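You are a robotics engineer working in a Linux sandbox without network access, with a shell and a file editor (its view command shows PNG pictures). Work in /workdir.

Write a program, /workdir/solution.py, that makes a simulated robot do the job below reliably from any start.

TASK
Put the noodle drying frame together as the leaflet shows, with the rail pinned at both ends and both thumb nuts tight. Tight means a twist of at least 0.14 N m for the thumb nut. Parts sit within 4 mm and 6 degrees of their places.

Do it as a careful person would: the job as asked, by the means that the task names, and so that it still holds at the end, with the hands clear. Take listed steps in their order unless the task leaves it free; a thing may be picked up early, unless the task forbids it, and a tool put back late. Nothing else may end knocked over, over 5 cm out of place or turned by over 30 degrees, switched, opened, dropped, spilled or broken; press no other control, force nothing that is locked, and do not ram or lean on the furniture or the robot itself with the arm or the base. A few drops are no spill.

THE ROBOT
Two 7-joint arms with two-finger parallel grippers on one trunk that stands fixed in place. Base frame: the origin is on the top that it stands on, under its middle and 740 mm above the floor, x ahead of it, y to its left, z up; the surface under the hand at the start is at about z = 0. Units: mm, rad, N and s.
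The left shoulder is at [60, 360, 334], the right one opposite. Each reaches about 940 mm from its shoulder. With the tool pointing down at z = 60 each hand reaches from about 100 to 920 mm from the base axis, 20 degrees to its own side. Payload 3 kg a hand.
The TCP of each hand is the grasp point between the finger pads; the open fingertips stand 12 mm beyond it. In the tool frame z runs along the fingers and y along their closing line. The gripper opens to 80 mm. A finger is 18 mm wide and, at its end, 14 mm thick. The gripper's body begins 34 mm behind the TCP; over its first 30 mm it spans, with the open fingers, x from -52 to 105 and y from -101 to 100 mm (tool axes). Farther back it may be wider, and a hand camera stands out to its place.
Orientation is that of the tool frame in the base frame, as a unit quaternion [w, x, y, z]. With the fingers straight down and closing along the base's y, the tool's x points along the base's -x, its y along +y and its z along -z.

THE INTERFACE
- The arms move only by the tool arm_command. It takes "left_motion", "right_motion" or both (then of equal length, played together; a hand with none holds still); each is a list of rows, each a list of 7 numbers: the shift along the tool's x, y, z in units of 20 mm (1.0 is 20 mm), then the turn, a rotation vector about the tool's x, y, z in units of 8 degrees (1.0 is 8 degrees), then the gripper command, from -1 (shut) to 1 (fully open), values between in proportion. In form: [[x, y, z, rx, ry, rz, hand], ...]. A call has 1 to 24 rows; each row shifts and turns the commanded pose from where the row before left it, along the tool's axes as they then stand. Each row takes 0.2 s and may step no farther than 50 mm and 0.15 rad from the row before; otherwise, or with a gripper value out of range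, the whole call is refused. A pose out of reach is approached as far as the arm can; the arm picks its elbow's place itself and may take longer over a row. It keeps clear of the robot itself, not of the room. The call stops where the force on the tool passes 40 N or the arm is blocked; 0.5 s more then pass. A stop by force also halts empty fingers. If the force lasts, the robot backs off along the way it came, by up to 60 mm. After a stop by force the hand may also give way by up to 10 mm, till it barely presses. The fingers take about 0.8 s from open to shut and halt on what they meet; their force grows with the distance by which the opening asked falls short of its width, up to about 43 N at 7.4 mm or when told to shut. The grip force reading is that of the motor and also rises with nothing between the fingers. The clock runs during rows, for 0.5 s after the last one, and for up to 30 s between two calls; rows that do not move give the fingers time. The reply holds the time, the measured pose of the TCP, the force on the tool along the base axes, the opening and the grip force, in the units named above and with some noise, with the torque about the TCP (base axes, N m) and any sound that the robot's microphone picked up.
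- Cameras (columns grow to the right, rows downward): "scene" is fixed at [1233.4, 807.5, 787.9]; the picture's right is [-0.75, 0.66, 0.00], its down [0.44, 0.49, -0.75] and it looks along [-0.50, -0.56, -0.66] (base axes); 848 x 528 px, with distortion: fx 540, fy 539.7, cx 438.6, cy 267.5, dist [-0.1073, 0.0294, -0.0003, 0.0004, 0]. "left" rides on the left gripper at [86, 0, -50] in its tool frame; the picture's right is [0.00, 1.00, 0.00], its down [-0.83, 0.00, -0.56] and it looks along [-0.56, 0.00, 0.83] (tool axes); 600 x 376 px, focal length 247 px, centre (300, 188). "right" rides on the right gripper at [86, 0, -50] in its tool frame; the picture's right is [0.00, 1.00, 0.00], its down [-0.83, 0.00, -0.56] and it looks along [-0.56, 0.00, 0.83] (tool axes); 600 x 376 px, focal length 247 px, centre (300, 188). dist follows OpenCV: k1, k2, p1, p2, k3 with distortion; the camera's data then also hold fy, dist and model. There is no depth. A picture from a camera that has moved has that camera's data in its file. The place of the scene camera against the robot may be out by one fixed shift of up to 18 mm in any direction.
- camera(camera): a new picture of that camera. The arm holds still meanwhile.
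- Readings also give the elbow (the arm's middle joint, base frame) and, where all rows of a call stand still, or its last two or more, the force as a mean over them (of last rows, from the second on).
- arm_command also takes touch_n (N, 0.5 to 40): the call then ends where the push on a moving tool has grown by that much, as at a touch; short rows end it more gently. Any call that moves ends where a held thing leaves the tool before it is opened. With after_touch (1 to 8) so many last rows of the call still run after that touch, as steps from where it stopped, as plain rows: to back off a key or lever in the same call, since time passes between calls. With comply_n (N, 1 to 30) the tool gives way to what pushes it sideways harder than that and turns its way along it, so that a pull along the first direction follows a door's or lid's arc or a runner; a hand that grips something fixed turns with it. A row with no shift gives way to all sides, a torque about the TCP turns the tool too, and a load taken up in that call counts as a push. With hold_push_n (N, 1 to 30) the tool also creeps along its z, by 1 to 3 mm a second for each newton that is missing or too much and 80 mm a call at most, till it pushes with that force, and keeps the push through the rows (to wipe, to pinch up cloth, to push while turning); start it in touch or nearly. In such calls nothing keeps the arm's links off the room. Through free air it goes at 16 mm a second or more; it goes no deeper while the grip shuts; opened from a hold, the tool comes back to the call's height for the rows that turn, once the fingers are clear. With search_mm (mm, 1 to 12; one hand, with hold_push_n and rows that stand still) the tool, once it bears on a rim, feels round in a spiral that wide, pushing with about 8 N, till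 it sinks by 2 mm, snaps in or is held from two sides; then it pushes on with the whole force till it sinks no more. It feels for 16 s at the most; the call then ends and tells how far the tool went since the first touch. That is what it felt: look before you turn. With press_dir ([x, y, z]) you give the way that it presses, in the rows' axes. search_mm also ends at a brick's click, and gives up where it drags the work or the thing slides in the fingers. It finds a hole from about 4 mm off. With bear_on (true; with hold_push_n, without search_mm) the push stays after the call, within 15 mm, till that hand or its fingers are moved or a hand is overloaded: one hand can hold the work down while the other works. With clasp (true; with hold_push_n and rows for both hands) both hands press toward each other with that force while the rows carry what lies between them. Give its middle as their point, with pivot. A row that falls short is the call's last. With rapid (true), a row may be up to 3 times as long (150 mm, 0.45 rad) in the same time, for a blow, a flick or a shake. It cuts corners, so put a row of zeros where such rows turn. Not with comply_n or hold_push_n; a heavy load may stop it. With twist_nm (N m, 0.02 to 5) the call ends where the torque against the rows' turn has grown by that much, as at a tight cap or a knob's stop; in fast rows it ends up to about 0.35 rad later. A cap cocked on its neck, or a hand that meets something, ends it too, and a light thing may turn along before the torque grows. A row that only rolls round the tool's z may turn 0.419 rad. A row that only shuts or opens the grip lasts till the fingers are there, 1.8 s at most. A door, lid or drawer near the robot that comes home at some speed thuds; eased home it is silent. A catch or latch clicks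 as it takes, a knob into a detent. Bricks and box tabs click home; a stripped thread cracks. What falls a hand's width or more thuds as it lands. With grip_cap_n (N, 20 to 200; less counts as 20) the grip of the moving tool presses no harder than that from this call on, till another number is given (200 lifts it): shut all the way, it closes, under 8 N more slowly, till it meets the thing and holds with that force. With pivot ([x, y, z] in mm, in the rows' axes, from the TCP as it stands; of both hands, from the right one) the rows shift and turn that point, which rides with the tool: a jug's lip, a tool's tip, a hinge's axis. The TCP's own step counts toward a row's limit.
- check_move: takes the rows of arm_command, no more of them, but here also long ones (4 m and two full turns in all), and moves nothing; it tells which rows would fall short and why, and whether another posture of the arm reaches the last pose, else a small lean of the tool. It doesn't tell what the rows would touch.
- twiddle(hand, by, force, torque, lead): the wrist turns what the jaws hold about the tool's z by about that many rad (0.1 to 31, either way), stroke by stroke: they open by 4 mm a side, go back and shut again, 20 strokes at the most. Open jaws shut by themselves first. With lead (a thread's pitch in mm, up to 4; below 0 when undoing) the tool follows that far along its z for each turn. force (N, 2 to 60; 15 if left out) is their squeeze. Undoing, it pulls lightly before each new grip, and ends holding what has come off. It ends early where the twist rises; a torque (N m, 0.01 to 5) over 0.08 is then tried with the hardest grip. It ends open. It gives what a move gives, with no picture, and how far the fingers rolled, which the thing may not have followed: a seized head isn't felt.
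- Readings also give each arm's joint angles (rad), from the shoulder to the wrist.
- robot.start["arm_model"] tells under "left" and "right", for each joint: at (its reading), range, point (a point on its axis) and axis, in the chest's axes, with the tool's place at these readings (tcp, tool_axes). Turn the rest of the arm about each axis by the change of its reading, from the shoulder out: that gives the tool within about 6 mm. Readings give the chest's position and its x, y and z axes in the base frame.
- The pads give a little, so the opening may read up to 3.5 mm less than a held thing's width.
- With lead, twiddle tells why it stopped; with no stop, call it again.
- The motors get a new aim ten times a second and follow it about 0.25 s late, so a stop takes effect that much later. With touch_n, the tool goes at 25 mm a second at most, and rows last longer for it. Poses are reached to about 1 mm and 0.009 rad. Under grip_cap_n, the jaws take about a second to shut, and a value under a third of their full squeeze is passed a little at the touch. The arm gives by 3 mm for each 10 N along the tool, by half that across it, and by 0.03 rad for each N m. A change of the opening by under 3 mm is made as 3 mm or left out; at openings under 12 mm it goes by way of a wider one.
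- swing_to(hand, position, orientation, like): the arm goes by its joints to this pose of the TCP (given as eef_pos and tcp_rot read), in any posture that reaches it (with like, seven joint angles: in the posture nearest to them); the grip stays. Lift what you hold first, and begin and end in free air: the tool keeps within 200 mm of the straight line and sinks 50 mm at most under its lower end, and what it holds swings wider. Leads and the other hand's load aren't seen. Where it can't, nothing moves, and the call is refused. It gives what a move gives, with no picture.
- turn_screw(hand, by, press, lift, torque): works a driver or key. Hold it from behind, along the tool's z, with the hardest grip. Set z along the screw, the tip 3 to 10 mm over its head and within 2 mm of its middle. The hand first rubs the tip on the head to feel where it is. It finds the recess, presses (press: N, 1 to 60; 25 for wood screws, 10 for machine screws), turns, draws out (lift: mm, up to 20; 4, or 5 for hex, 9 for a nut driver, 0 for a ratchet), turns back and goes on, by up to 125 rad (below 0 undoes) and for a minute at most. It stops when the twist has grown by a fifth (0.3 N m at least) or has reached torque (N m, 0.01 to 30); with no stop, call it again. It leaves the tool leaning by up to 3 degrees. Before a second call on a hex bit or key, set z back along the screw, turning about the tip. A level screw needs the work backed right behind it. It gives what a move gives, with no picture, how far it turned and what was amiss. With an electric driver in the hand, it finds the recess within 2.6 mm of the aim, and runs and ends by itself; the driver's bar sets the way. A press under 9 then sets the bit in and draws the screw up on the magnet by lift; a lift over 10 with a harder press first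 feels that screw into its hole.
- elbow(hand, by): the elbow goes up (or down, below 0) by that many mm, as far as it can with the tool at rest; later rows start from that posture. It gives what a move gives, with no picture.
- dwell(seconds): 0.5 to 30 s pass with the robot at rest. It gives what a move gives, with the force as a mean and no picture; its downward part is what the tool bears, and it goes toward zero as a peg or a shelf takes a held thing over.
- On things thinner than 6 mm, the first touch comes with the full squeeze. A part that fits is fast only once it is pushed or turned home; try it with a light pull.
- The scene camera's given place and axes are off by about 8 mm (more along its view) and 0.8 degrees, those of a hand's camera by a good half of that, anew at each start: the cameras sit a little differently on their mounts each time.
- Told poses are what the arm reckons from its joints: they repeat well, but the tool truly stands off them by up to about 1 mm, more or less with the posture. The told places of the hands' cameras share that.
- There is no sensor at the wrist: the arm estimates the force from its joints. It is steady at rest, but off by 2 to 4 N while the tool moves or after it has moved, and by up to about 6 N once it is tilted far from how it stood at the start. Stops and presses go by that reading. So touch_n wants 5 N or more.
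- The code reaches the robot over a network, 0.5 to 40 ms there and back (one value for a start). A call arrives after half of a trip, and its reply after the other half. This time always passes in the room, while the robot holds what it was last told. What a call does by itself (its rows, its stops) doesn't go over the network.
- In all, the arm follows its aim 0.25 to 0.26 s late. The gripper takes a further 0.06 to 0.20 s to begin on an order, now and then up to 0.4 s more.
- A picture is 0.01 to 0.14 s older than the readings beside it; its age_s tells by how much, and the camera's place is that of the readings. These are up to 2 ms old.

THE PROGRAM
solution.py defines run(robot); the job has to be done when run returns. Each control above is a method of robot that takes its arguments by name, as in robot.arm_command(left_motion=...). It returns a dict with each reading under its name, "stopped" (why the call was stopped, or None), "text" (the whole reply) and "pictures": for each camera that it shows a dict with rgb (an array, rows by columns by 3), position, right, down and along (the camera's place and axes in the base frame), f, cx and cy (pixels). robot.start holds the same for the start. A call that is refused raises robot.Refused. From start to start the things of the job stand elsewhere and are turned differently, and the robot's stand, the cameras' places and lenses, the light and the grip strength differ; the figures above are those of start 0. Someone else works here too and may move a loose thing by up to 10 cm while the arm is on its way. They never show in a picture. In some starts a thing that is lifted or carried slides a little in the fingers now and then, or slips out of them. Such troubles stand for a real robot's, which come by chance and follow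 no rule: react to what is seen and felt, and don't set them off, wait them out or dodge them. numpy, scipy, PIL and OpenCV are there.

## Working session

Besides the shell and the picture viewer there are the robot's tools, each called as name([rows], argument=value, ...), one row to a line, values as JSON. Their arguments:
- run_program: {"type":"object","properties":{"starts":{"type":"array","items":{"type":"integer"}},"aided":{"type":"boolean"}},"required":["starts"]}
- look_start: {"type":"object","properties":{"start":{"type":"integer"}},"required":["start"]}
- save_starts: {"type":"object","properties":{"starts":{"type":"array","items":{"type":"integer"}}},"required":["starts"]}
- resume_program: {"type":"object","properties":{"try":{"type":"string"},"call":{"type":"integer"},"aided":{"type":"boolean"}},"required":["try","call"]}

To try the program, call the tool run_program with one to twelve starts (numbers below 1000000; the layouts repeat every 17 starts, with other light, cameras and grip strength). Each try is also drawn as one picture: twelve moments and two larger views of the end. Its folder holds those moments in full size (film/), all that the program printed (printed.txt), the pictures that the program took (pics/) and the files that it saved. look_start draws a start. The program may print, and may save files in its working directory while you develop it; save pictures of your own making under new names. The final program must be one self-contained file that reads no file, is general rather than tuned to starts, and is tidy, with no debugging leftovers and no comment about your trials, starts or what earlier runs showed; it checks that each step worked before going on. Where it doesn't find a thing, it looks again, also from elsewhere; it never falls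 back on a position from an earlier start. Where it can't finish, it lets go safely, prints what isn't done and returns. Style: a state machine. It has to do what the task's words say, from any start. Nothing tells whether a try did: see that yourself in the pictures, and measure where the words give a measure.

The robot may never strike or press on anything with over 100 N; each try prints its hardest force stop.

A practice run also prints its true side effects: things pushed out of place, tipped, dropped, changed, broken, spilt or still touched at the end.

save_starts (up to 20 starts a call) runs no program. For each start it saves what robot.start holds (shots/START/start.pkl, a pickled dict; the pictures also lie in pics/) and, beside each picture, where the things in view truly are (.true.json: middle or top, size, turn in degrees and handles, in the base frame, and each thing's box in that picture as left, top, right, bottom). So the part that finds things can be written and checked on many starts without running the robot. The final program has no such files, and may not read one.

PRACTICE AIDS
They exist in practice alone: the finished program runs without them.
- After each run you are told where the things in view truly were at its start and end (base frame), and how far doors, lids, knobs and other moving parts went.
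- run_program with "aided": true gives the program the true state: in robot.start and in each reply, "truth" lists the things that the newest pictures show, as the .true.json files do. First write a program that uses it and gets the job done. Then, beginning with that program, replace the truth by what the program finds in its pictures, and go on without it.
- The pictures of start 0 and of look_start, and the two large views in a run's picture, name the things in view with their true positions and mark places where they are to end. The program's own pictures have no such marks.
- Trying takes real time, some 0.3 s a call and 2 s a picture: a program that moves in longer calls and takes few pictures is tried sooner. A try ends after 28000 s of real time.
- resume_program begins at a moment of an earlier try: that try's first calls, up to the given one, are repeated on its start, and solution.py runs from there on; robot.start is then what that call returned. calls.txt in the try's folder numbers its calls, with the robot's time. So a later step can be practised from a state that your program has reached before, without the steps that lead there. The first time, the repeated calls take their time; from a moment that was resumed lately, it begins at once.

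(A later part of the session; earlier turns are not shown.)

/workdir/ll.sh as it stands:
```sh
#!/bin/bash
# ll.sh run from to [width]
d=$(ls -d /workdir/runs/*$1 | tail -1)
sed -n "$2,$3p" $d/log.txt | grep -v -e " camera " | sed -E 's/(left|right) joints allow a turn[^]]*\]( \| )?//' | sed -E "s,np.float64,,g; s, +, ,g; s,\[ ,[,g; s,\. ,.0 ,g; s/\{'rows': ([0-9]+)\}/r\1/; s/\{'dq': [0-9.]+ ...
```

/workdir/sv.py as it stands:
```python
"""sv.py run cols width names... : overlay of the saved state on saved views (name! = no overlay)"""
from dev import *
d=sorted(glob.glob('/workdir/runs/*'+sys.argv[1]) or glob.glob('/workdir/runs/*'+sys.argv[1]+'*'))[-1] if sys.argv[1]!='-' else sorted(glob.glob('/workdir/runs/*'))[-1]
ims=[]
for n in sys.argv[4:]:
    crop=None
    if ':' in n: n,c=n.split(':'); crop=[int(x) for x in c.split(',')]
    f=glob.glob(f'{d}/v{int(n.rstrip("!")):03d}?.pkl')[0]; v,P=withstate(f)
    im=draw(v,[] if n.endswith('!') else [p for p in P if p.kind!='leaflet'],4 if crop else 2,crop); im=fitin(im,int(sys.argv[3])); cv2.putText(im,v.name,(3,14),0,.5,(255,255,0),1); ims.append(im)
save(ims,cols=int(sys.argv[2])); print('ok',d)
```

```bash
cd /workdir && ./ll.sh 033_start34 160 196 200 | grep -v "SWING\|swing"; ./ll.sh 033_start34 315 333 200 | grep -v "SWING\|swing";  ./ll.sh 033_start34 366 380 200 | grep -v "SWING\|swing"
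```

```text
#104 t=208.7 arm_c r [743.6 7.7 73.2] F[1.4 0.1 -0.3] gap 19.6 r4 
STATE relay
 = v024r
 grip rail 0.53 40
#109 t=217.0 arm_c r [636.6 -418.0 17.9] F[1.4 -0.5 1.4] gap 19.6 {touch_n: 7 rows: 14} STOP the force on the tool changed by a
#110 t=218.1 arm_c r [636.6 -418.0 17.8] F[1.9 -0.4 0.5] gap 31.6 r2 
#111 t=219.6 arm_c r [650.3 -418.0 55.3] F[2.8 1.9 -0.7] gap 31.6 r5 
#112 t=220.9 arm_c r [650.3 -418.2 55.3] F[2.8 1.8 -0.7] gap 80.1 r2 
 = v025r
 = v026s
 hole right 1 [0.0 0.0 1.] 108 0.09
LOOSE rail [516.0 -418.0 10.0 0.0 0.0 0.] [518.0 -416.0 10.0 0.0 0.0 -0.75]
LOOSE rod [610.69 -347.37 16.02 0.01 -0.0 166.96] [606.69 -343.37 16.02 0.01 -0.0 166.96]
GONE rail [516.78 -417.02 9.99 -0.0 0.0 -0.37]
STATE choose
 = v027r
 = v028r
 = v029s
 hole right -1 [0.0 0.0 1.] 343 0.18
 hole right 1 [0.0 0.0 1.] 342 0.22
 hole right -1 [0.0 0.0 1.] 343 0.21
 hole right 1 [0.0 0.0 1.] 342 0.3
SEEK 516.7787886634425 -417.0243144568457 [(nut [516.0 374.0 0.0 0.0 0.0 0.0] 0.95) (rail [515.85 -415.93 10.02 0.0 -0.0 -0.25] 0.76)] []
FETCH pin inf False
PLAN rail right 0.43 [515.85 -415.93 10.02] [140.0 0.0 7.18 175.73 -0.0 -38.96] False cpu 134.1
STATE pick
 = v047r
 = v048s
LOOSE rod [619.65 -308.43 16.02 0.01 -0.0 167.0 ] [617.65 -302.43 16.02 0.01 -0.0 165.47]
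 hole right 1 [0.0 0.0 1.] 118 0.1
LOOSE rail [516.81 -416.19 9.42 -0.0 0.01 -0.35] [518.81 -416.19 9.42 -0.0 0.01 -0.35]
GONE rod [620.44 -304.19 16.02 0.01 -0.0 166.69]
GONE rail [518.56 -416.22 9.41 -0.0 0.01 -0.32]
TROUBLE something has been moved
STATE recover
PLAN rail right 0.36 [516.32 -415.51 9.99] [140.0 -0.0 7.19 -175.73 -0.0 38.96] False cpu 151.8
STATE pick
 = v055r
 = v056s
 hole right 1 [0.0 0.0 1.] 118 0.1
LOOSE rail [517.46 -417.25 9.34 0.0 0.02 -0.34] [517.46 -417.25 9.34 0.0 0.02 -0.34]
GONE rail [517.52 -417.24 9.33 0.0 0.02 -0.34]
TROUBLE something has been moved
STATE recover
#217 t=415.7 dwell r [656.2 -416.0 72.5] F[-0.8 1.9 2.0] gap 80.1 {seconds: 1} 
```

```bash
cd /workdir && python3 sv.py 033_start34 2 750 24 '24!' 47 '47!' 48:150,150,450,330 '27!'
```

```text
ok /workdir/runs/033_start34
```

View /workdir/v/a.png

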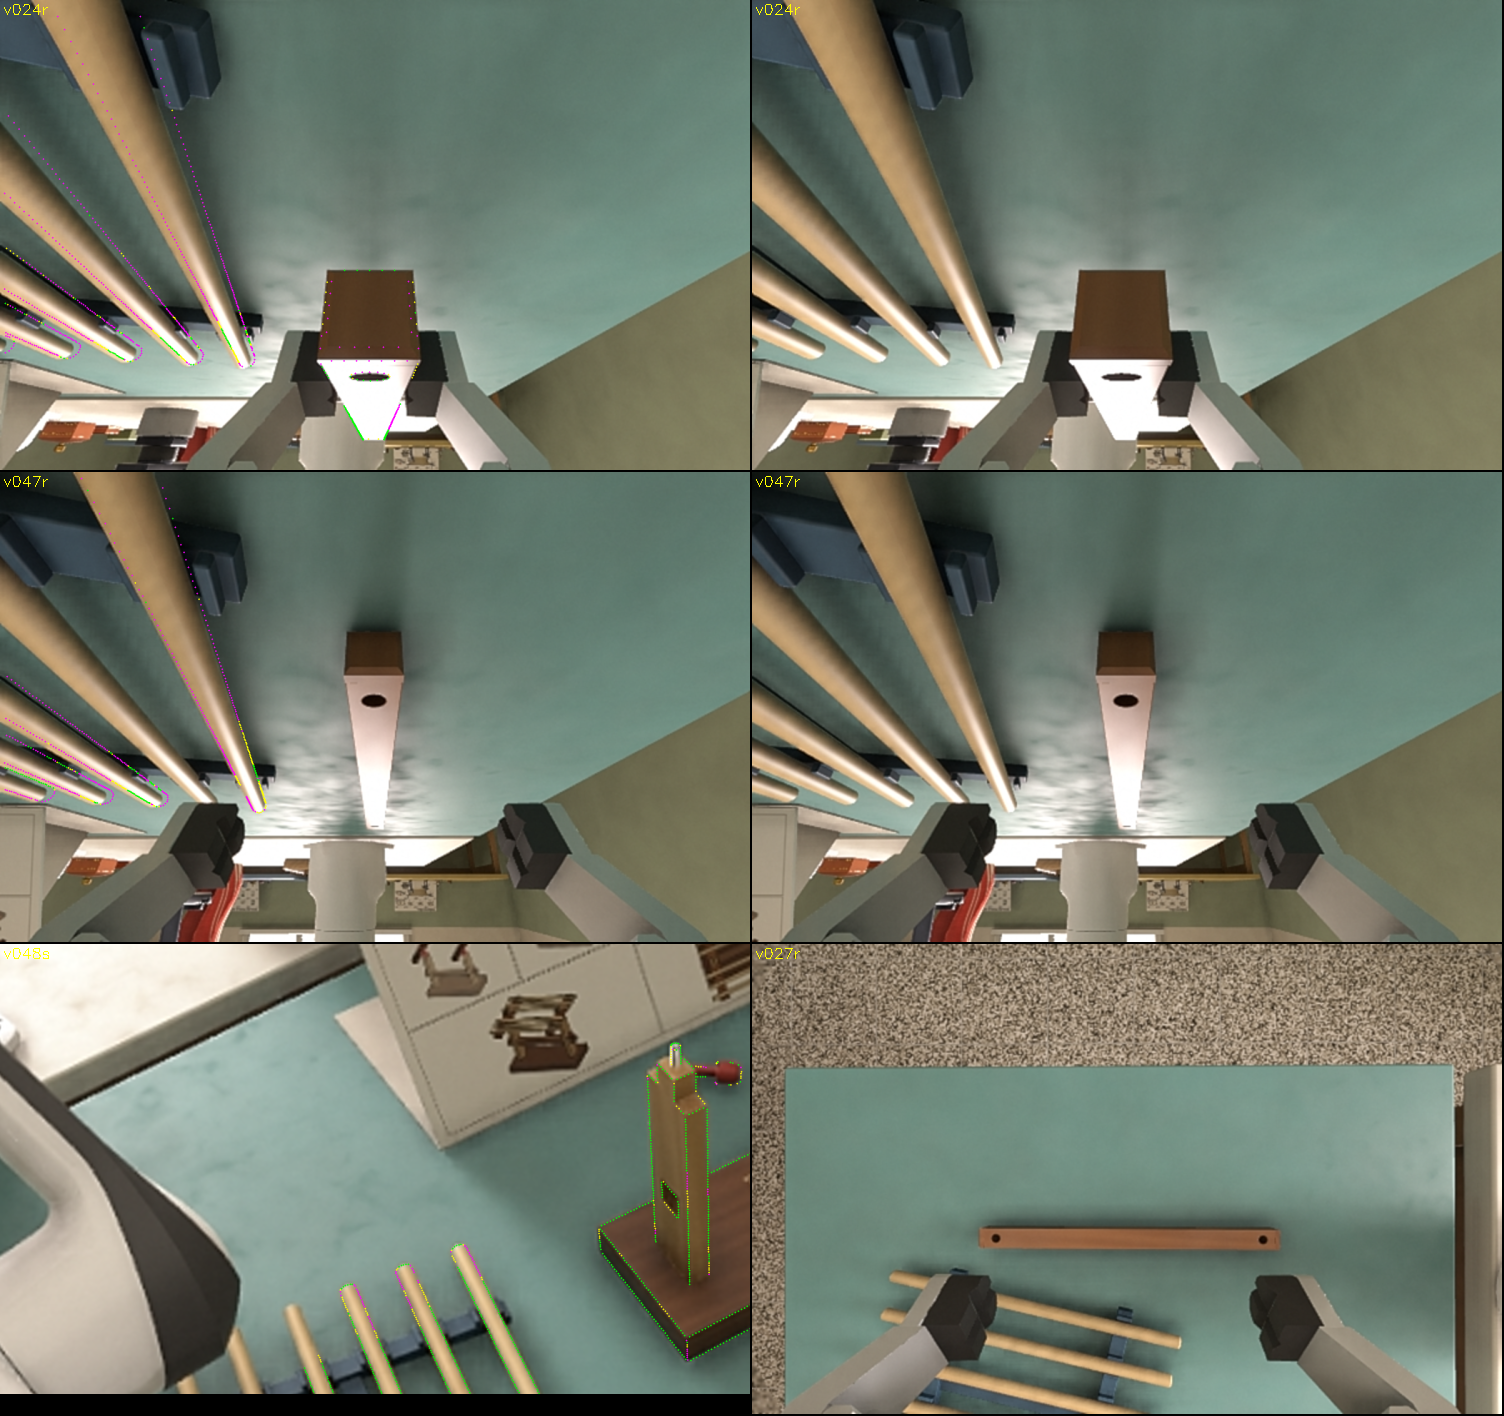

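```bash
cd /workdir && wc -l src/* && cat go.sh off.py t_plan.py
```

```text
   179 src/a_geometry.py
   271 src/b_shapes.py
   230 src/c_fitting.py
   276 src/d_finding.py
   239 src/e_arm.py
   117 src/f_hands.py
   280 src/g_cell.py
   365 src/h_picking.py
   469 src/i_joining.py
   142 src/j_job.py
  2568 total
#!/bin/bash
# go.sh STOP [ck.pkl] [PATIENCE]
cd /workdir; echo "STOP=$1; Job.PATIENCE=${3:-2}" > /tmp/stop.py; python3 build.py xj.py /tmp/stop.py ${2#-}
from dev import *
import time
_cwd=os.getcwd(); os.chdir('/tmp'); CK=None; exec(open('/workdir/harness.py').read()); os.chdir(_cwd); LOG=sys.stdout
class Fake: pass
def offline(f):
    ck=pickle.load(open(f,'rb')); r=Fake(); r.start=ck['start']; w=Workplace(r); w.read(ck['last']); load_state(w,ck['state']); return w
def why(hand,route,opening,obst):
    route=np.array(route); g=hand.arm.hand_bulk(opening).moved(route).gaps(obst,8)
    c,q=hand.arm.postures(route[None],obst,None,30); c2,q2=hand.arm.postures(route[None],Boxes(),None,30)
    return 'gaps',g.min(1).round(1),'box',g.argmin(1),'cost',c.round(2),'free',c2.round(2)
"""t_plan.py kind rest_index n : plan from random odd rests"""
from off import *
kind,ri,n=sys.argv[1],int(sys.argv[2]),int(sys.argv[3]); rng=np.random.default_rng(int(sys.argv[4]) if len(sys.argv)>4 else 0)
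stage={'upright':'01','rail':'02','pin':'04','arm':'06','nut':'08','rod':'14'}[kind]
files=sorted(glob.glob(f'/workdir/runs/02[456]*/ck_{stage}.pkl'))
for k in range(n):
    f=files[rng.integers(len(files))]; w=offline(f); slots=slots_of(w)
    if not w.loose(kind): continue
    part=w.loose(kind)[0]; others=Boxes.joined([p.shape.hull.moved(p.world()) for p in w.parts if p is not part])
    while True:
        c=w.plank.local[:2,3]+rng.normal(0,(130,260)); T=shift(*c,0)@turn(Z,rng.uniform(0,360))@RESTS[kind][ri]
        o=corners(part.shape.hull.moved(T)).reshape(-1,3)[:,:2]
        if part.shape.hull.moved(T).gaps(others).min()>12 and (o>w.table_top[:,0]).all() and (o<w.table_top[:,1]).all() and c[0]>w.plank.local[0,3]-200: break
    part.local=T; out=[]; t=time.time()
    for step in range(4):
        try: plan,slot=plan_step(w,[s for s in slots if not s.part and s.kind==kind])
        except Trouble as e: out.append('FAIL'); break
        out.append('%s %s %.1f %s'%(plan.part.kind,plan.hand.name[0],plan.cost,'' if slot else '>'+str(plan.rest[:3,3].round())))
        if slot: break
        plan.part.local=plan.rest; w.moved.append(plan.part)
    print(f[14:-10],T[:2,3].round(),'rel',carry(inverse(w.plank.local),T[:3,3])[:2].round(),out,round(time.time()-t),'s',flush=True)
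```

```bash
cd /workdir && cat src/e_arm.py
```

```text
# ----------------------------------------------------------------------------
# The arms: kinematics, bulk and paths
# ----------------------------------------------------------------------------

DOWN = pose(np.diag([-1.0, 1.0, -1.0]))
OPEN = 80.0


def fingers(opening):
    g = opening / 2
    return Boxes.spanning(*[(both(x), (side * (g + y0), side * (g + y1)), z) for side in both(1)
                            for x, y0, y1, z in ((9, 0, 14, (-6, 12)), (10, 6, 20, (-16, -6)),
                                                 (10.5, 11, 26, (-36, -16)))])


def palm(hand):
    """The hand without its fingers, padded by the room that it is to be given."""
    knob = (-48, 48 if hand == "left" else -48, -130)
    return Boxes.joined([
        Boxes.spanning((both(20), both(102), (-120, -34)), rounded=6),
        Boxes.spanning(((-52, -28), both(16), (-82, -45))),
        Boxes([shift(87, 0, -66) @ turn(Y, -34)], [(14, 14, 14)]),
        Boxes.capsule((20, 0, -92), (80, 0, -72), 7),
        Boxes.spanning((both(44), both(44), (-185, -95)), rounded=28),
        Boxes.capsule((0, 0, -134), knob, 26)]).grown(3)


class Arm:
    LEVERS = np.array([800, 800, 500, 600, 330, 330, 200.0])

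    def __init__(self, start, hand):
        model = start["arm_model"][hand]
        chest = pose(np.array(start["chest axes"], float).T, start["chest position"])
        self.hand = hand
        self.rest = np.array(model["at"], float)
        self.low, self.high = np.array(model["range"], float).T
        self.points = carry(chest, model["point"])
        self.axes = unit(np.array(model["axis"], float) @ chest[:3, :3].T)
        self.crosses = np.array([np.cross(np.eye(3), a) for a in self.axes])
        self.tool = chest @ pose(Rotation.from_matrix(np.array(model["tool_axes"]).T).as_matrix(), model["tcp"])
        self.palm = palm(hand)
        self.links = self.link_capsules()
        self.base = Boxes.capsule(self.points[0], self.points[0] * (1, 1, 0), 100)
        self.random = np.random.default_rng(0)

    def link_capsules(self):
        """(joint, capsules) of the links, as they stand at the model's own readings."""
        shoulder, _, upper, elbow, wrist, _, flange = self.points
        up, forward = unit(upper - shoulder), -self.axes[4] * np.sign(self.axes[4] @ (elbow - wrist))
        tool_z = self.tool[:3, 2]
        out = unit(flange - wrist - tool_z * ((flange - wrist) @ tool_z))
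        mirror = -1 if self.hand == "left" else 1
        side = mirror * np.cross(out, tool_z)
        hinge = mirror * np.cross(unit(elbow - upper), -up)
        head = wrist + 88 * out
        layout = [(1, shoulder, upper - 90 * up, 64),
                  (2, upper - 90 * up, elbow + 45 * hinge, 62), (2, elbow - 60 * hinge, elbow + 60 * hinge, 58),
                  (3, elbow - 45 * hinge, wrist - 290 * forward, 60),
                  (4, wrist - 290 * forward, wrist - 200 * forward + 10 * side, 57),
                  (4, wrist - 190 * forward + 40 * side, wrist - 90 * forward + 85 * side, 44),
                  (4, wrist - 90 * forward + 85 * side, wrist + 85 * side, 46),
                  (4, wrist - 5 * side, wrist + 80 * side, 54),
                  (5, wrist, head - 10 * tool_z, 52), (5, head + 10 * tool_z, head - 38 * tool_z, 48)]
        return [(joint, Boxes.capsule(a, b, radius + 8)) for joint, a, b, radius in layout]

    def motions(self, q):
        """How each link has moved from the model's posture: (..., 7, 4, 4)."""
        angle = (np.asarray(q, float) - self.rest)[..., None, None]
        R = np.eye(3) + np.sin(angle) * self.crosses + (1 - np.cos(angle)) * (self.crosses @ self.crosses)
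        G = np.zeros(R.shape[:-2] + (4, 4))
        G[..., :3, :3], G[..., 3, 3] = R, 1
        G[..., :3, 3] = self.points - (R @ self.points[..., None])[..., 0]
        for j in range(1, 7):
            G[..., j, :, :] = G[..., j - 1, :, :] @ G[..., j, :, :]
        return G

    def forward(self, q):
        return self.motions(q)[..., 6, :, :] @ self.tool

    def jacobian(self, q):
        """The tool's poses and Jacobians, with lengths in units of 300 mm."""
        G = self.motions(q)
        T = G[:, 6] @ self.tool
        axes = (G[..., :3, :3] @ self.axes[..., None])[..., 0]
        points = (G[..., :3, :3] @ self.points[..., None])[..., 0] + G[..., :3, 3]
        J = np.concatenate([np.cross(axes, T[:, None, :3, 3] - points) / 300, axes], axis=2)
        return T, J.transpose(0, 2, 1)

    def solve(self, targets, q, rounds):
        """Joint angles for the target poses, found from q, and which of them were reached."""
        q, busy = q.copy(), np.arange(len(q))
        for _ in range(rounds):
            T, J = self.jacobian(q[busy])
            turned = Rotation.from_matrix(targets[busy, :3, :3] @ T[:, :3, :3].transpose(0, 2, 1))
            error = np.hstack([(targets[busy, :3, 3] - T[:, :3, 3]) / 300, turned.as_rotvec()])
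            size = np.linalg.norm(error, axis=1)
            far = size > 1e-3
            busy, J, error, size = busy[far], J[far], error[far], size[far, None, None]
            if not len(busy):
                break
            damped = J @ J.transpose(0, 2, 1) + np.eye(6) * (1e-4 + 0.05 * np.minimum(size, 1))
            step = (J.transpose(0, 2, 1) @ np.linalg.solve(damped, error[..., None]))[..., 0]
            step /= np.maximum(np.abs(step).max(1, keepdims=True) / 0.5, 1)
            q[busy] = np.clip(q[busy] + step, self.low + 0.05, self.high - 0.05)
        reached = np.ones(len(q), bool)
        reached[busy] = False
        return q, reached

    def seeds(self, targets, count):
        way = targets[:, :2, 3] - self.points[0, :2]
        bearing = np.arctan2(way[:, 1], way[:, 0]) * self.axes[0, 2]
        q = np.tile([0, 0.5, 0, 1.8, 0, 0.8, 0], (len(targets), count, 1))
        swivel = self.random.uniform(-1, 1, count)
        q[..., 0], q[..., 2] = bearing[:, None] - 0.8 * swivel, swivel
        q[..., 4] = self.random.permutation(np.linspace(-2.2, 2.2, count))
        q[..., 6] = self.random.permutation(np.linspace(self.low[6] + 0.6, self.high[6] - 0.6, count))
        return q

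    def link_bulk(self, q):
        G = self.motions(q)
        return Boxes.joined([boxes.moved(G[..., joint, :, :]) for joint, boxes in self.links])

    def hand_bulk(self, opening, load=Boxes()):
        return Boxes.joined([self.palm, fingers(opening), load])

    def bulk(self, q, hand_bulk):
        return Boxes.joined([self.link_bulk(q), hand_bulk.moved(self.forward(q))])

    def strain(self, q):
        """How awkward postures are: near a joint's limit, stretched out or near singular."""
        room = np.minimum(q - self.low, self.high - q)
        J = self.jacobian(q)[1]
        agility = np.sqrt(np.maximum(np.linalg.eigvalsh(J @ J.transpose(0, 2, 1))[:, 0], 0))
        cost = (12 * (np.maximum(0.55 - room, 0) ** 2).sum(1) + 4 * np.maximum(1.1 - q[:, 3], 0) ** 2
                + 0.25 * q[:, 2] ** 2 + 0.05 * q[:, 4] ** 2 + 40 * np.maximum(0.25 - agility, 0) ** 2)
        return np.where((room.min(1) < 0.15) | (q[:, 3] < 0.68) | (agility < 0.05), np.inf, cost)

    def postures(self, routes, obstacles, near=None, tries=14):
        """For routes (n, waypoints, 4, 4) of the tool: the cost of the best way to
        follow each (inf if there is none) and its joint angles at the waypoints.
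        Where the links only just fail to keep clear, more postures are tried."""
        count, steps = routes.shape[:2]
        seeds = self.seeds(routes[:, 0], tries)
        if near is not None:
            seeds[:, 0] = near
        owner = np.repeat(np.arange(count), tries)
        q, cost = np.zeros((len(owner), steps, 7)), np.zeros(len(owner))
        alive, last = np.arange(len(owner)), seeds.reshape(-1, 7)
        for k in range(steps):
            if not len(alive):
                break
            found, reached = self.solve(routes[owner[alive], k], last, 15 if k else 35)
            if k:
                reached &= np.abs(found - last).max(1) < 0.9
            alive, last = alive[reached], found[reached]
            if len(alive):
                cost[alive] = np.maximum(cost[alive], self.strain(last))
                fine = np.isfinite(cost[alive])
                alive, last = alive[fine], last[fine]
                q[alive, k] = last
        total = np.full(len(owner), np.inf)
        if len(alive):
            gap = self.link_bulk(q[alive]).gaps(obstacles, 35).min((1, 2))
            total[alive] = np.where(gap > 0, cost[alive] + (1 - gap / 35) ** 2 * 1.5, np.inf)
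            if near is not None:
                total[alive] += 0.04 * ((q[alive, 0] - near) ** 2).sum(1)
        best = total.reshape(count, tries).argmin(1) + np.arange(count) * tries
        costs, joints = total[best], q[best]
        if len(alive) and -15 < gap.max() <= 0 and tries < 50:
            close = np.unique(owner[alive][gap > -15])
            costs[close], joints[close] = self.postures(routes[close], obstacles, near, 80)
        return costs, joints

    def path(self, start, goal, hand_bulk, obstacles, over=None, margin=16.0):
        """Joint waypoints from start to goal that keep clear of the obstacles, or None.
        If it easily can, the tool stays over the area ((x0, x1), (y0, y1))."""
        levers = self.LEVERS + np.linalg.norm(hand_bulk.poses[:, :3, 3], axis=1).max() * (np.arange(7) > 3) * 0.5

        def gaps(q):
            bulk = self.bulk(q, hand_bulk)
            gap = bulk.gaps(obstacles, margin)
            own = len(self.links)
            gap[:, own:] = np.minimum(gap[:, own:], hand_bulk.moved(self.forward(q)).gaps(self.base, margin))
            return gap

        ends = gaps(np.array([start, goal]))
        places = self.forward(np.array([start, goal]))[:, :3, 3]

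        def free(a, b, area=None):
            q = np.linspace(a, b, int(length((b - a) * levers) / 14) + 2)
            if area is not None:
                track, bounds = self.forward(q)[:, :2, 3], np.vstack([places[:, :2], np.transpose(area)])
                if (track < bounds.min(0) - 10).any() or (track > bounds.max(0) + 10).any():
                    return False
            need = np.minimum(margin, np.minimum(*[
                gap + 0.08 * np.maximum(np.linalg.norm((q - end) * levers, axis=1, keepdims=True) - 10, 0)
                for gap, end in zip(ends, (start, goal))])) - 0.5
            return all((gaps(q[k::4]) >= need[k::4]).all() for k in range(min(4, len(q))))

        def via(share, level, straight):
            """The posture so far along the way, at least this high, and over the straight line if asked."""
            q = start + share * (goal - start)
            T = self.forward(q)
            rise = max(level - T[2, 3], 0)
            spot = np.r_[(places[0] + share * (places[1] - places[0]))[:2], level] if straight else T[:3, 3] + rise * Z
            found, reached = self.solve(pose(T[:3, :3], spot)[None], q[None], 25)
            return found[0] if reached[0] else q + (0, -rise / 700, 0, 0, 0, 0, 0)

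        def shortened(points, area=None):
            result, k = [points[0]], 0
            while k < len(points) - 1:
                k = next(j for j in range(len(points) - 1, k, -1) if j == k + 1 or free(points[k], points[j], area))
                result.append(points[k])
            return result

        top = places[:, 2].max()
        for area in [None] if over is None else [over, None]:
            if free(start, goal, area):
                return [start, goal]
            for level in (top, *(h for h in (120, 200, 280, 360, 440) if h > top + 20)):
                shares = (0, 0.5, 1) if area is None else (0, 0.25, 0.5, 0.75, 1)
                points = [start, *(via(share, level, area is not None) for share in shares), goal]
                if all(free(*leg, area) for leg in zip(points, points[1:])):
                    return shortened(points, area)
        trees = [[start]], [[goal]]
        for k in range(400):
            aim = np.clip(start + (goal - start) * self.random.random() + self.random.normal(0, 0.6, 7),
                          self.low + 0.2, self.high - 0.2)
            grown, other = trees[k % 2], trees[1 - k % 2]
            branch = min(grown, key=lambda b: length((b[-1] - aim) * levers))
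            step = aim - branch[-1]
            aim = branch[-1] + step * min(1, self.random.uniform(60, 400) / length(step * levers))
            if free(branch[-1], aim):
                grown.append(branch + [aim])
                meeting = min(other, key=lambda b: length((b[-1] - aim) * levers))
                if free(aim, meeting[-1]):
                    points = grown[-1] + meeting[::-1]
                    return shortened(points[::-1] if k % 2 else points)
        return None
```

```bash
cd /workdir && cat src/h_picking.py
```

```text
# ----------------------------------------------------------------------------
# Choosing a grip and picking a part up
# ----------------------------------------------------------------------------

def handling(**values):
    return SimpleNamespace(**values)


ANY_WAY_ROUND = [turn(Z, a) for a in range(0, 360, 15)]
END_FOR_END = [pose(), turn(Z, 180)]


def grips(stations, tilts, rise=0.0):
    return [(station, tilt, rise) for station in stations for tilt in tilts]


ROUND = {"pin": 18.0, "nut": 24.8, "rod": 12.0}     # widths
PIN_HEAD = [(8.5, -60, 0), (9.5, -52, 0), (8.5, -67, 0)]
TILTS = (0, -20, 20, -40)

# centre and axis: where and along what the part is gripped; bite: how far the fingertips reach
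# below the centre; slack: opening over its width; grips: how far from the centre, with what tilt
# and how much higher, the best first; moving: grips that are good enough to move it elsewhere;
# seated: grips for a part that is in the frame; rests: the ways in which it may be put down.
# A rail or an arm that lies on the wrong face is stood on end, to be taken by its other faces,
# and a nut that lies upside down is tipped on to its rim.
HANDLING = {
    "upright": handling(centre=(0, 0, 55), axis=Z, bite=6, slack=(14, 8, 4), symmetry=END_FOR_END,
                        grips=grips([0], (20, 15, 10, 0)), moving=grips((0, 40, -40, 90), TILTS), seated=[],
                        rests=RESTS["upright"]),
    "rail": handling(centre=(0, 0, 0), axis=X, bite=7.5, slack=(14, 8, 4),
                     symmetry=END_FOR_END + [turn(X, 180), turn(Y, 180)],
                     grips=grips([12 - RAIL_END], (25, 20, 15)) + grips([7], (-65, -72), RAIL_END - 18),
                     moving=grips((0, 60, 120), TILTS) + grips((0, 60, 120), (0, -20), 8) + [(-120, 20, 0)],
                     seated=[(-RAIL_END - 5, 25, 0), (RAIL_END + 5, -45, 0), (-25, 0, 0), (RAIL_END + 5, -78, 0)],
                     rests=[RESTS["rail"][0], shift(0, 0, RAIL_END) @ turn(Y, 90), RESTS["rail"][1]]),
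    "arm": handling(centre=(0, 0, 11), axis=Y, bite=8, slack=(14, 8, 4), symmetry=END_FOR_END,
                    grips=grips([0], (0, -12, 12, -24, 24)) + [(4, -75, 0), (-4, 75, 0), (4, -66, 0)],
                    moving=grips((47, 77, -77), TILTS) + grips((47, 77), [0], 8), seated=[],
                    rests=[pose(), shift(0, 0, 108) @ turn(X, 90) @ shift(0, 0, -11), *RESTS["arm"][1:]]),
    "pin": handling(centre=(0, 0, 10), axis=Z, bite=6, slack=(14, 8, 4), symmetry=ANY_WAY_ROUND,
                    grips=PIN_HEAD + [(-5, 20, 0), (-5, 10, 0), (-10, 20, 0), (-13, 25, 0)],
                    moving=PIN_HEAD + grips((0, -5), TILTS), seated=PIN_HEAD, rests=RESTS["pin"]),
    "nut": handling(centre=(0, 0, 8), axis=Z, bite=4, slack=(14, 8, 4), symmetry=ANY_WAY_ROUND,
                    grips=grips([0], (0, -15, 25)) + [(3, -35, 0)],
                    moving=grips([0], (0, -15, -25)) + [(0, 25, -1.5), (3, -35, 0), (4, -45, 0), (3, -50, -1),
                                                        (3, -40, 2), (3, -45, 4)],
                    seated=[(0, 0, 0)],
                    rests=RESTS["nut"][:2] + [shift(0, 0, 14) @ turn(Y, 105) @ shift(0, 0, -8), RESTS["nut"][2]]),
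    "rod": handling(centre=(0, 0, 0), axis=X, bite=4.5, slack=(12, 5), symmetry=END_FOR_END,
                    grips=grips((0, 30, 60), (0, -15, 15, -30)), moving=grips((0, 70, 130, -130), TILTS),
                    seated=grips((0, 40), (0, -15)), rests=RESTS["rod"][1:2]),
}


def fingertip_depth(tilt):
    """How far the lowest corner of the fingers stands under the TCP."""
    return 12 * np.cos(np.radians(tilt)) + 9 * abs(np.sin(np.radians(tilt)))


def width_of(part, local):
    """The width between the fingers of a part whose pose is given in the tool's axes."""
    return ROUND.get(part.kind) or float(np.ptp(corners(part.shape.hull.moved(local))[..., 1]))


def between_pads(part, local):
    """A held part's pose once the pads have squared and centred it."""
    h = HANDLING[part.kind]
    if part.kind in ROUND:
        axis = local[:3, :3] @ h.axis
        square = aligned(axis, axis * (1, 0, 1))
    else:
        across = local[:3, np.abs(local[1, :3]).argmax()]
        square = aligned(across, Y * np.sign(across[1]))
    local = square @ local
    return shift(0, -carry(local, h.centre)[1], 0) @ local


def grip_groups(part, choices):
    """Groups of equivalent tool poses on a resting part, each with its cost."""
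    h, T = HANDLING[part.kind], part.world()
    centre, axis = carry(T, h.centre), T[:3, :3] @ h.axis
    if abs(axis[2]) < 0.7:
        groups = [(way, [heading(way)]) for way in (axis, -axis)]
    else:
        yaws = heading(T[:3, np.abs(T[2, :3]).argmin()]) + np.arange(0, 360, 10)
        groups = [(X, yaws)] if part.kind in ROUND else [(X, [yaw]) for yaw in yaws[::9]]
    for (k, (station, tilt, rise)), (way, yaws) in itertools.product(enumerate(choices), groups):
        height = max(centre[2] + station * way[2] - h.bite + rise, 2.5) + fingertip_depth(tilt)
        yield 0.3 * min(k, 8), [shift(*centre[:2], height) @ turn(Z, yaw) @ shift(station * length(way[:2]), 0, 0)
                                @ tool_turn(0, tilt) for yaw in yaws]


def best_route(hand, routes, opening, obstacles, near=None, tries=14):
    """Of the routes of the tool, the one that the arm follows best: cost, index, first posture."""
    routes = np.array(routes)
    bulk = hand.arm.hand_bulk(opening).moved(routes)
    gaps = bulk.gaps(obstacles, 8)
    costs = np.where(gaps.min((1, 2)) > 0.8, (8 - gaps[..., :len(hand.arm.palm)].min((1, 2))) / 8, np.inf)
    usable = np.flatnonzero(np.isfinite(costs))
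    if not len(usable):
        return np.inf, None, None
    strain, joints = hand.arm.postures(routes[usable], obstacles, near, tries)
    best = np.argmin(strain + costs[usable])
    return strain[best] + costs[usable[best]], usable[best], joints[best, 0]


def tool_routes(part, grip, paths):
    """The tool's routes that take a part so gripped along one of the paths, any way round."""
    routes = [[T @ S @ grip for T in path] for path in paths for S in HANDLING[part.kind].symmetry]
    return [route + [route[-1] @ shift(0, 0, -RETREAT)] for route in routes]


def covered(place, part):
    """Whether another part lies on a loose one."""
    others = Boxes.joined([p.shape.solid.moved(p.local) for p in place.loose() if p is not part and p.kind != "block"])
    lifted = np.array([shift(0, 0, rise) @ part.local for rise in (10, 20, 30)])
    return part.parent is None and part.shape.solid.moved(lifted).gaps(others).min() < -3


def pick_options(place, part, choices):
    """Yields the ways in which a hand can take a resting part."""
    obstacles = place.obstacles(ignoring=[part])
    own, pads = part.shape.hull.moved(part.world()), Boxes.spanning((both(9), both(4), (-6, 12)))
    for cost, tools in [] if covered(place, part) else grip_groups(part, choices):
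        local = inverse(tools[0]) @ part.world()
        width, span = width_of(part, between_pads(part, local)), width_of(part, local)
        routes = [[shift(0, 0, rise) @ tool for rise in (HOVER + 10, 25, 12, 0)] for tool in tools]
        for hand in place.hands.values():
            if hand.arm.palm.moved(tools[0]).gaps(own).min() < 0.5 or pads.moved(tools[0]).gaps(own).min() > -3:
                continue
            for k, slack in enumerate(HANDLING[part.kind].slack):
                strain, best, joints = best_route(hand, routes, span + slack, obstacles, hand.joints)
                if np.isfinite(strain):
                    yield SimpleNamespace(cost=cost + strain + k, hand=hand, part=part, width=width, joints=joints,
                                          opening=span + slack, grip=inverse(part.world()) @ tools[best], rest=None)
                    break


def best_option(place, options, paths):
    """Of the ways to take a part, the best from which the hand can go on along one of the paths."""
    best = None
    for option in sorted(options, key=lambda o: o.cost):
        if best is None or option.cost < best.cost:
            routes = tool_routes(option.part, option.grip, paths)
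            cost = option.cost + best_route(option.hand, routes, option.width + 5, place.obstacles([option.part]))[0]
            if np.isfinite(cost) and (best is None or cost < best.cost):
                best = SimpleNamespace(**{**vars(option), "cost": cost})
    return best


def plan_pick(place, part, paths):
    return best_option(place, pick_options(place, part, HANDLING[part.kind].grips), paths)


IN_HAND = (0.5, 0.3, 0.5, 0.25, 0.3, 0.25)      # leeway of a held part, in the tool's axes
SLID = (3, 0.4, 3, 0.4, 4, 0.4)                 # the same once it has slid


@contextlib.contextmanager
def kept_lengthwise(part):
    """Keeps a rod from being slid along by fits to close views, which show its ends badly."""
    before = part.local
    yield
    if part.kind == "rod":
        part.local = part.local @ shift((inverse(part.local) @ before)[0, 3], 0, 0)


def approach(place, plan):
    """Takes the open hand to over a part, as planned."""
    hand = plan.hand
    place.park(place.other(hand))
    hand.open()
    place.travel(hand, plan.joints, shift(0, 0, HOVER + 10) @ plan.part.world() @ plan.grip)


def descend(place, plan):
    """Lowers the fingers round the part."""
    hand, tool = plan.hand, plan.part.world() @ plan.grip
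    hand.opening = plan.opening
    hand.glide(shift(0, 0, HOVER) @ tool, rest=3)
    if hand.glide(shift(0, 0, 18) @ tool, tool, step=5, rest=1, touch_n=15):
        hand.glide(shift(0, 0, HOVER) @ tool, step=12)
        if plan.part.parent is None:
            place.felt = Boxes.joined([place.felt, fingers(plan.opening).grown(-3).moved(tool)])
        raise Trouble(f"the hand met something over the {plan.part.kind}")


def take_hold(place, plan):
    hand = plan.hand
    descend(place, plan)
    hand.set_fingers(0)
    if abs(hand.gap - plan.width + 1.5) > 3.5:
        hand.set_fingers(plan.opening)
        raise Trouble(f"the fingers missed the {plan.part.kind}")
    hand.held_width = plan.width


def pick_up(place, plan):
    """Takes a part as planned, after a close look at it, and lifts it."""
    hand, part = plan.hand, plan.part
    approach(place, plan)
    views = [place.picture(hand.name), place.picture("scene")]
    with kept_lengthwise(part):
        search(views[:1], part, place.parts, (4, 4, 0, 0, 0, 0))
        fit(views[:1], [part], {part: (1.5, 1.5, 0.7, 0.1, 0.1, 2)}, place.parts)
    if place.check_loose(views, part.local[:3, 3]):
        raise Trouble("something has been moved")
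    take_hold(place, plan)
    place.felt = Boxes()
    part.attach(hand.name, between_pads(part, inverse(hand.pose) @ part.local))
    hand.load = part
    hand.glide(shift(0, 0, 10) @ hand.aim, shift(0, 0, HOVER + 10) @ hand.aim, step=15)


def onlookers(views, hand):
    """The leeway of the hands' poses in views from other hands than this one."""
    return {view.tools[view.mount.parent]: (1, 1, 1, 0.15, 0.15, 0.15) for view in views
            if view.mount.parent and not (hand and view.mount is hand.mount)}


def check_grip(place, hand, views):
    """Finds how the held part sits in the fingers, also where it has slid; tells whether it could.
    A nut that is seen along its axis shows too little for that."""
    part = hand.load
    if part.kind == "nut" and angle_between(hand.mount.local[:3, 3] - part.local[:3, 3], part.local[:3, 2]) < 17:
        return False
    first = fit(views, [part], {part: IN_HAND, **onlookers(views, hand)}, place.parts)
    if first.share(part) < 0.85:
        slid = Part(part.kind, part.anchor, hand.name)
        others = [p for p in place.parts if p is not part]
        with kept_lengthwise(slid):
            search(views, slid, others, (14, 0, 14, 0, 20, 0))
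        second = fit(views, [slid], {slid: SLID, **onlookers(views, hand)}, others)
        if second.amount(slid) > 1.15 * first.amount(part) + 2:
            print('SLID',six(part.local),six(slid.local),first.share(part),second.share(slid),file=LOG)
            part.attach(hand.name, slid.local)
            return not second.under(0.45, slid)
    print('  grip',part.kind,round(first.share(part),2),round(first.amount(part)),file=LOG)
    return not first.under(0.45, part)


def let_go(hand, slack):
    """Opens the fingers a little and draws the hand back."""
    hand.load = None
    hand.set_fingers(hand.held_width + slack)
    hand.glide(hand.aim @ shift(0, 0, -15), hand.aim @ shift(0, 0, -RETREAT), step=12)


def bring(place, hand, paths):
    """Carries the held part to the start of the best path; tells which one that is and
    relabels the part so that it follows the path as it stands."""
    part = hand.load
    symmetry = HANDLING[part.kind].symmetry
    routes = tool_routes(part, inverse(part.local), paths)
    cost, best, joints = best_route(hand, routes, hand.gap + 5, place.obstacles_for(hand), hand.joints, 40)
    if not np.isfinite(cost):
        raise NoRoom(f"the {part.kind} cannot be brought to its place as it is held")
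    part.attach(hand.name, part.local @ inverse(symmetry[best % len(symmetry)]))
    place.travel(hand, joints, routes[best][0])
    return best // len(symmetry)


def set_down_path(rest):
    return [shift(0, 0, rise) @ rest for rise in (HOVER, 20, 1.5)]


def spare_rests(place, part, rest):
    """Poses in which a part would rest that way on bare table, with room round it
    and away from the table's edges, the handiest first."""
    turns = []
    for T in (turn(Z, yaw) @ rest for yaw in range(0, 360, 45)):
        if all(apart(T @ S, other)[1] > 10 for S in HANDLING[part.kind].symmetry for other in turns):
            turns.append(T)
    clear = 4 * cv2.distanceTransform(place.bare_table.astype(np.uint8), cv2.DIST_L2, 3)
    rests = np.array([shift(spot) @ T for spot in ground(REACH, 4)[::9, ::9][clear[::9, ::9] > 40] for T in turns])
    points = np.vstack([corners(part.shape.hull).reshape(-1, 3), part.shape.inner_points()[:60]])
    outlines = points @ rests[:, :2, :3].transpose(0, 2, 1) + rests[:, None, :2, 3]
    bare = sample(clear, (outlines - np.array(REACH)[:, 0]) / 4).min(1)
    inside = np.minimum(outlines - place.table_top[:, 0], place.table_top[:, 1] - outlines).min((1, 2))
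    others = [p.shape.hull.moved(p.local) for p in place.parts if p is not part and p.parent is None]
    room = part.shape.hull.moved(rests).gaps(Boxes.joined(others + [place.site()]), 100).min(1)
    stretch = np.min([np.linalg.norm(rests[:, :2, 3] - h.arm.points[0, :2], axis=1) for h in place.hands.values()], 0)
    distance = np.linalg.norm(rests[:, :2, 3] - part.world(place.tools())[:2, 3], axis=1)
    costs = distance / 4 + 2 * np.maximum(np.abs(stretch - 570) - 110, 0) - 2 * room - 3 * np.minimum(inside, 170)
    chosen = []
    for k in np.argsort(costs):
        if (room[k] > 35 and bare[k] > 30 and inside[k] > 60 and len(chosen) < 60
                and all(length(rests[k] - T) > 80 or length((rests[k] - T)[:3, :3]) > 0.1 for T in chosen)):
            chosen.append(rests[k])
    return chosen


def relays(place, part):
    """Yields, for each way in which a part may rest, the plans that put it down so on a spare spot."""
    options = list(pick_options(place, part, HANDLING[part.kind].moving))

    def plans(rests):
        misses = 0
        for rest in rests:
            plan = best_option(place, options, [set_down_path(rest)])
            if plan:
                plan.rest = rest
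                yield plan
            misses = 0 if plan else misses + 1
            if misses > 30:
                return

    for way in HANDLING[part.kind].rests if options else []:
        yield plans(spare_rests(place, part, way))


def plan_relay(place, part, paths, future=None, limit=np.inf):
    """A way to move a part to a spot from which it can be taken along one of the paths
    for less than the limit, once things stand as they do in the future workplace."""
    future = copy.copy(future or place)
    others = [p for p in future.parts if p is not part]
    for plans in relays(place, part):
        good = []
        for plan in plans:
            future.parts = others + [Part(part.kind, plan.rest)]
            onward = plan_pick(future, future.parts[-1], paths)
            if onward and onward.cost < limit:
                plan.cost += onward.cost
                good.append(plan)
                if len(good) == 4:
                    break
        if good:
            return min(good, key=lambda plan: plan.cost)
    return None


def plan_move(place, parts):
    """A way to move one of the parts that have not been moved yet to a spot with room round it."""
    return next((plan for part in parts if part not in place.moved
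                 for plans in relays(place, part) for plan in plans), None)


def set_down(place, hand, rests):
    """Puts the held part down on the table in one of the poses, and sees whether it stays there."""
    part = hand.load
    rest = rests[bring(place, hand, [set_down_path(T) for T in rests])]
    seen = check_grip(place, hand, [place.picture(hand.name)])
    tool = rest @ inverse(part.local)
    stopped = hand.glide(shift(0, 0, 12) @ tool, shift(0, 0, -1) @ tool, step=4, touch_n=7, rest=1)
    if seen and stopped and hand.pose[2, 3] > tool[2, 3] + 5:
        hand.glide(shift(0, 0, HOVER) @ tool, step=12)
        place.bare_table &= np.linalg.norm(ground(REACH, 4) - rest[:3, 3] * (1, 1, 0), axis=2) > 40
        raise Trouble(f"something is in the way where the {part.kind} was to be put down")
    part.attach(None, rest)
    place.moved.append(part)
    let_go(hand, 12)
    hand.open()
    place.check_loose([place.picture(hand.name), place.picture("scene")], rest[:3, 3])


def put_aside(place, hand):
    """Puts the held part down wherever there is room for it."""
    place.park(place.other(hand))
    for way in HANDLING[hand.load.kind].rests:
        rests = spare_rests(place, hand.load, way)
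        for first in range(0, len(rests), 5):
            with contextlib.suppress(NoRoom):
                return set_down(place, hand, rests[first:first + 5])
    raise Trouble(f"there is no room to put the {hand.load.kind} down")
```

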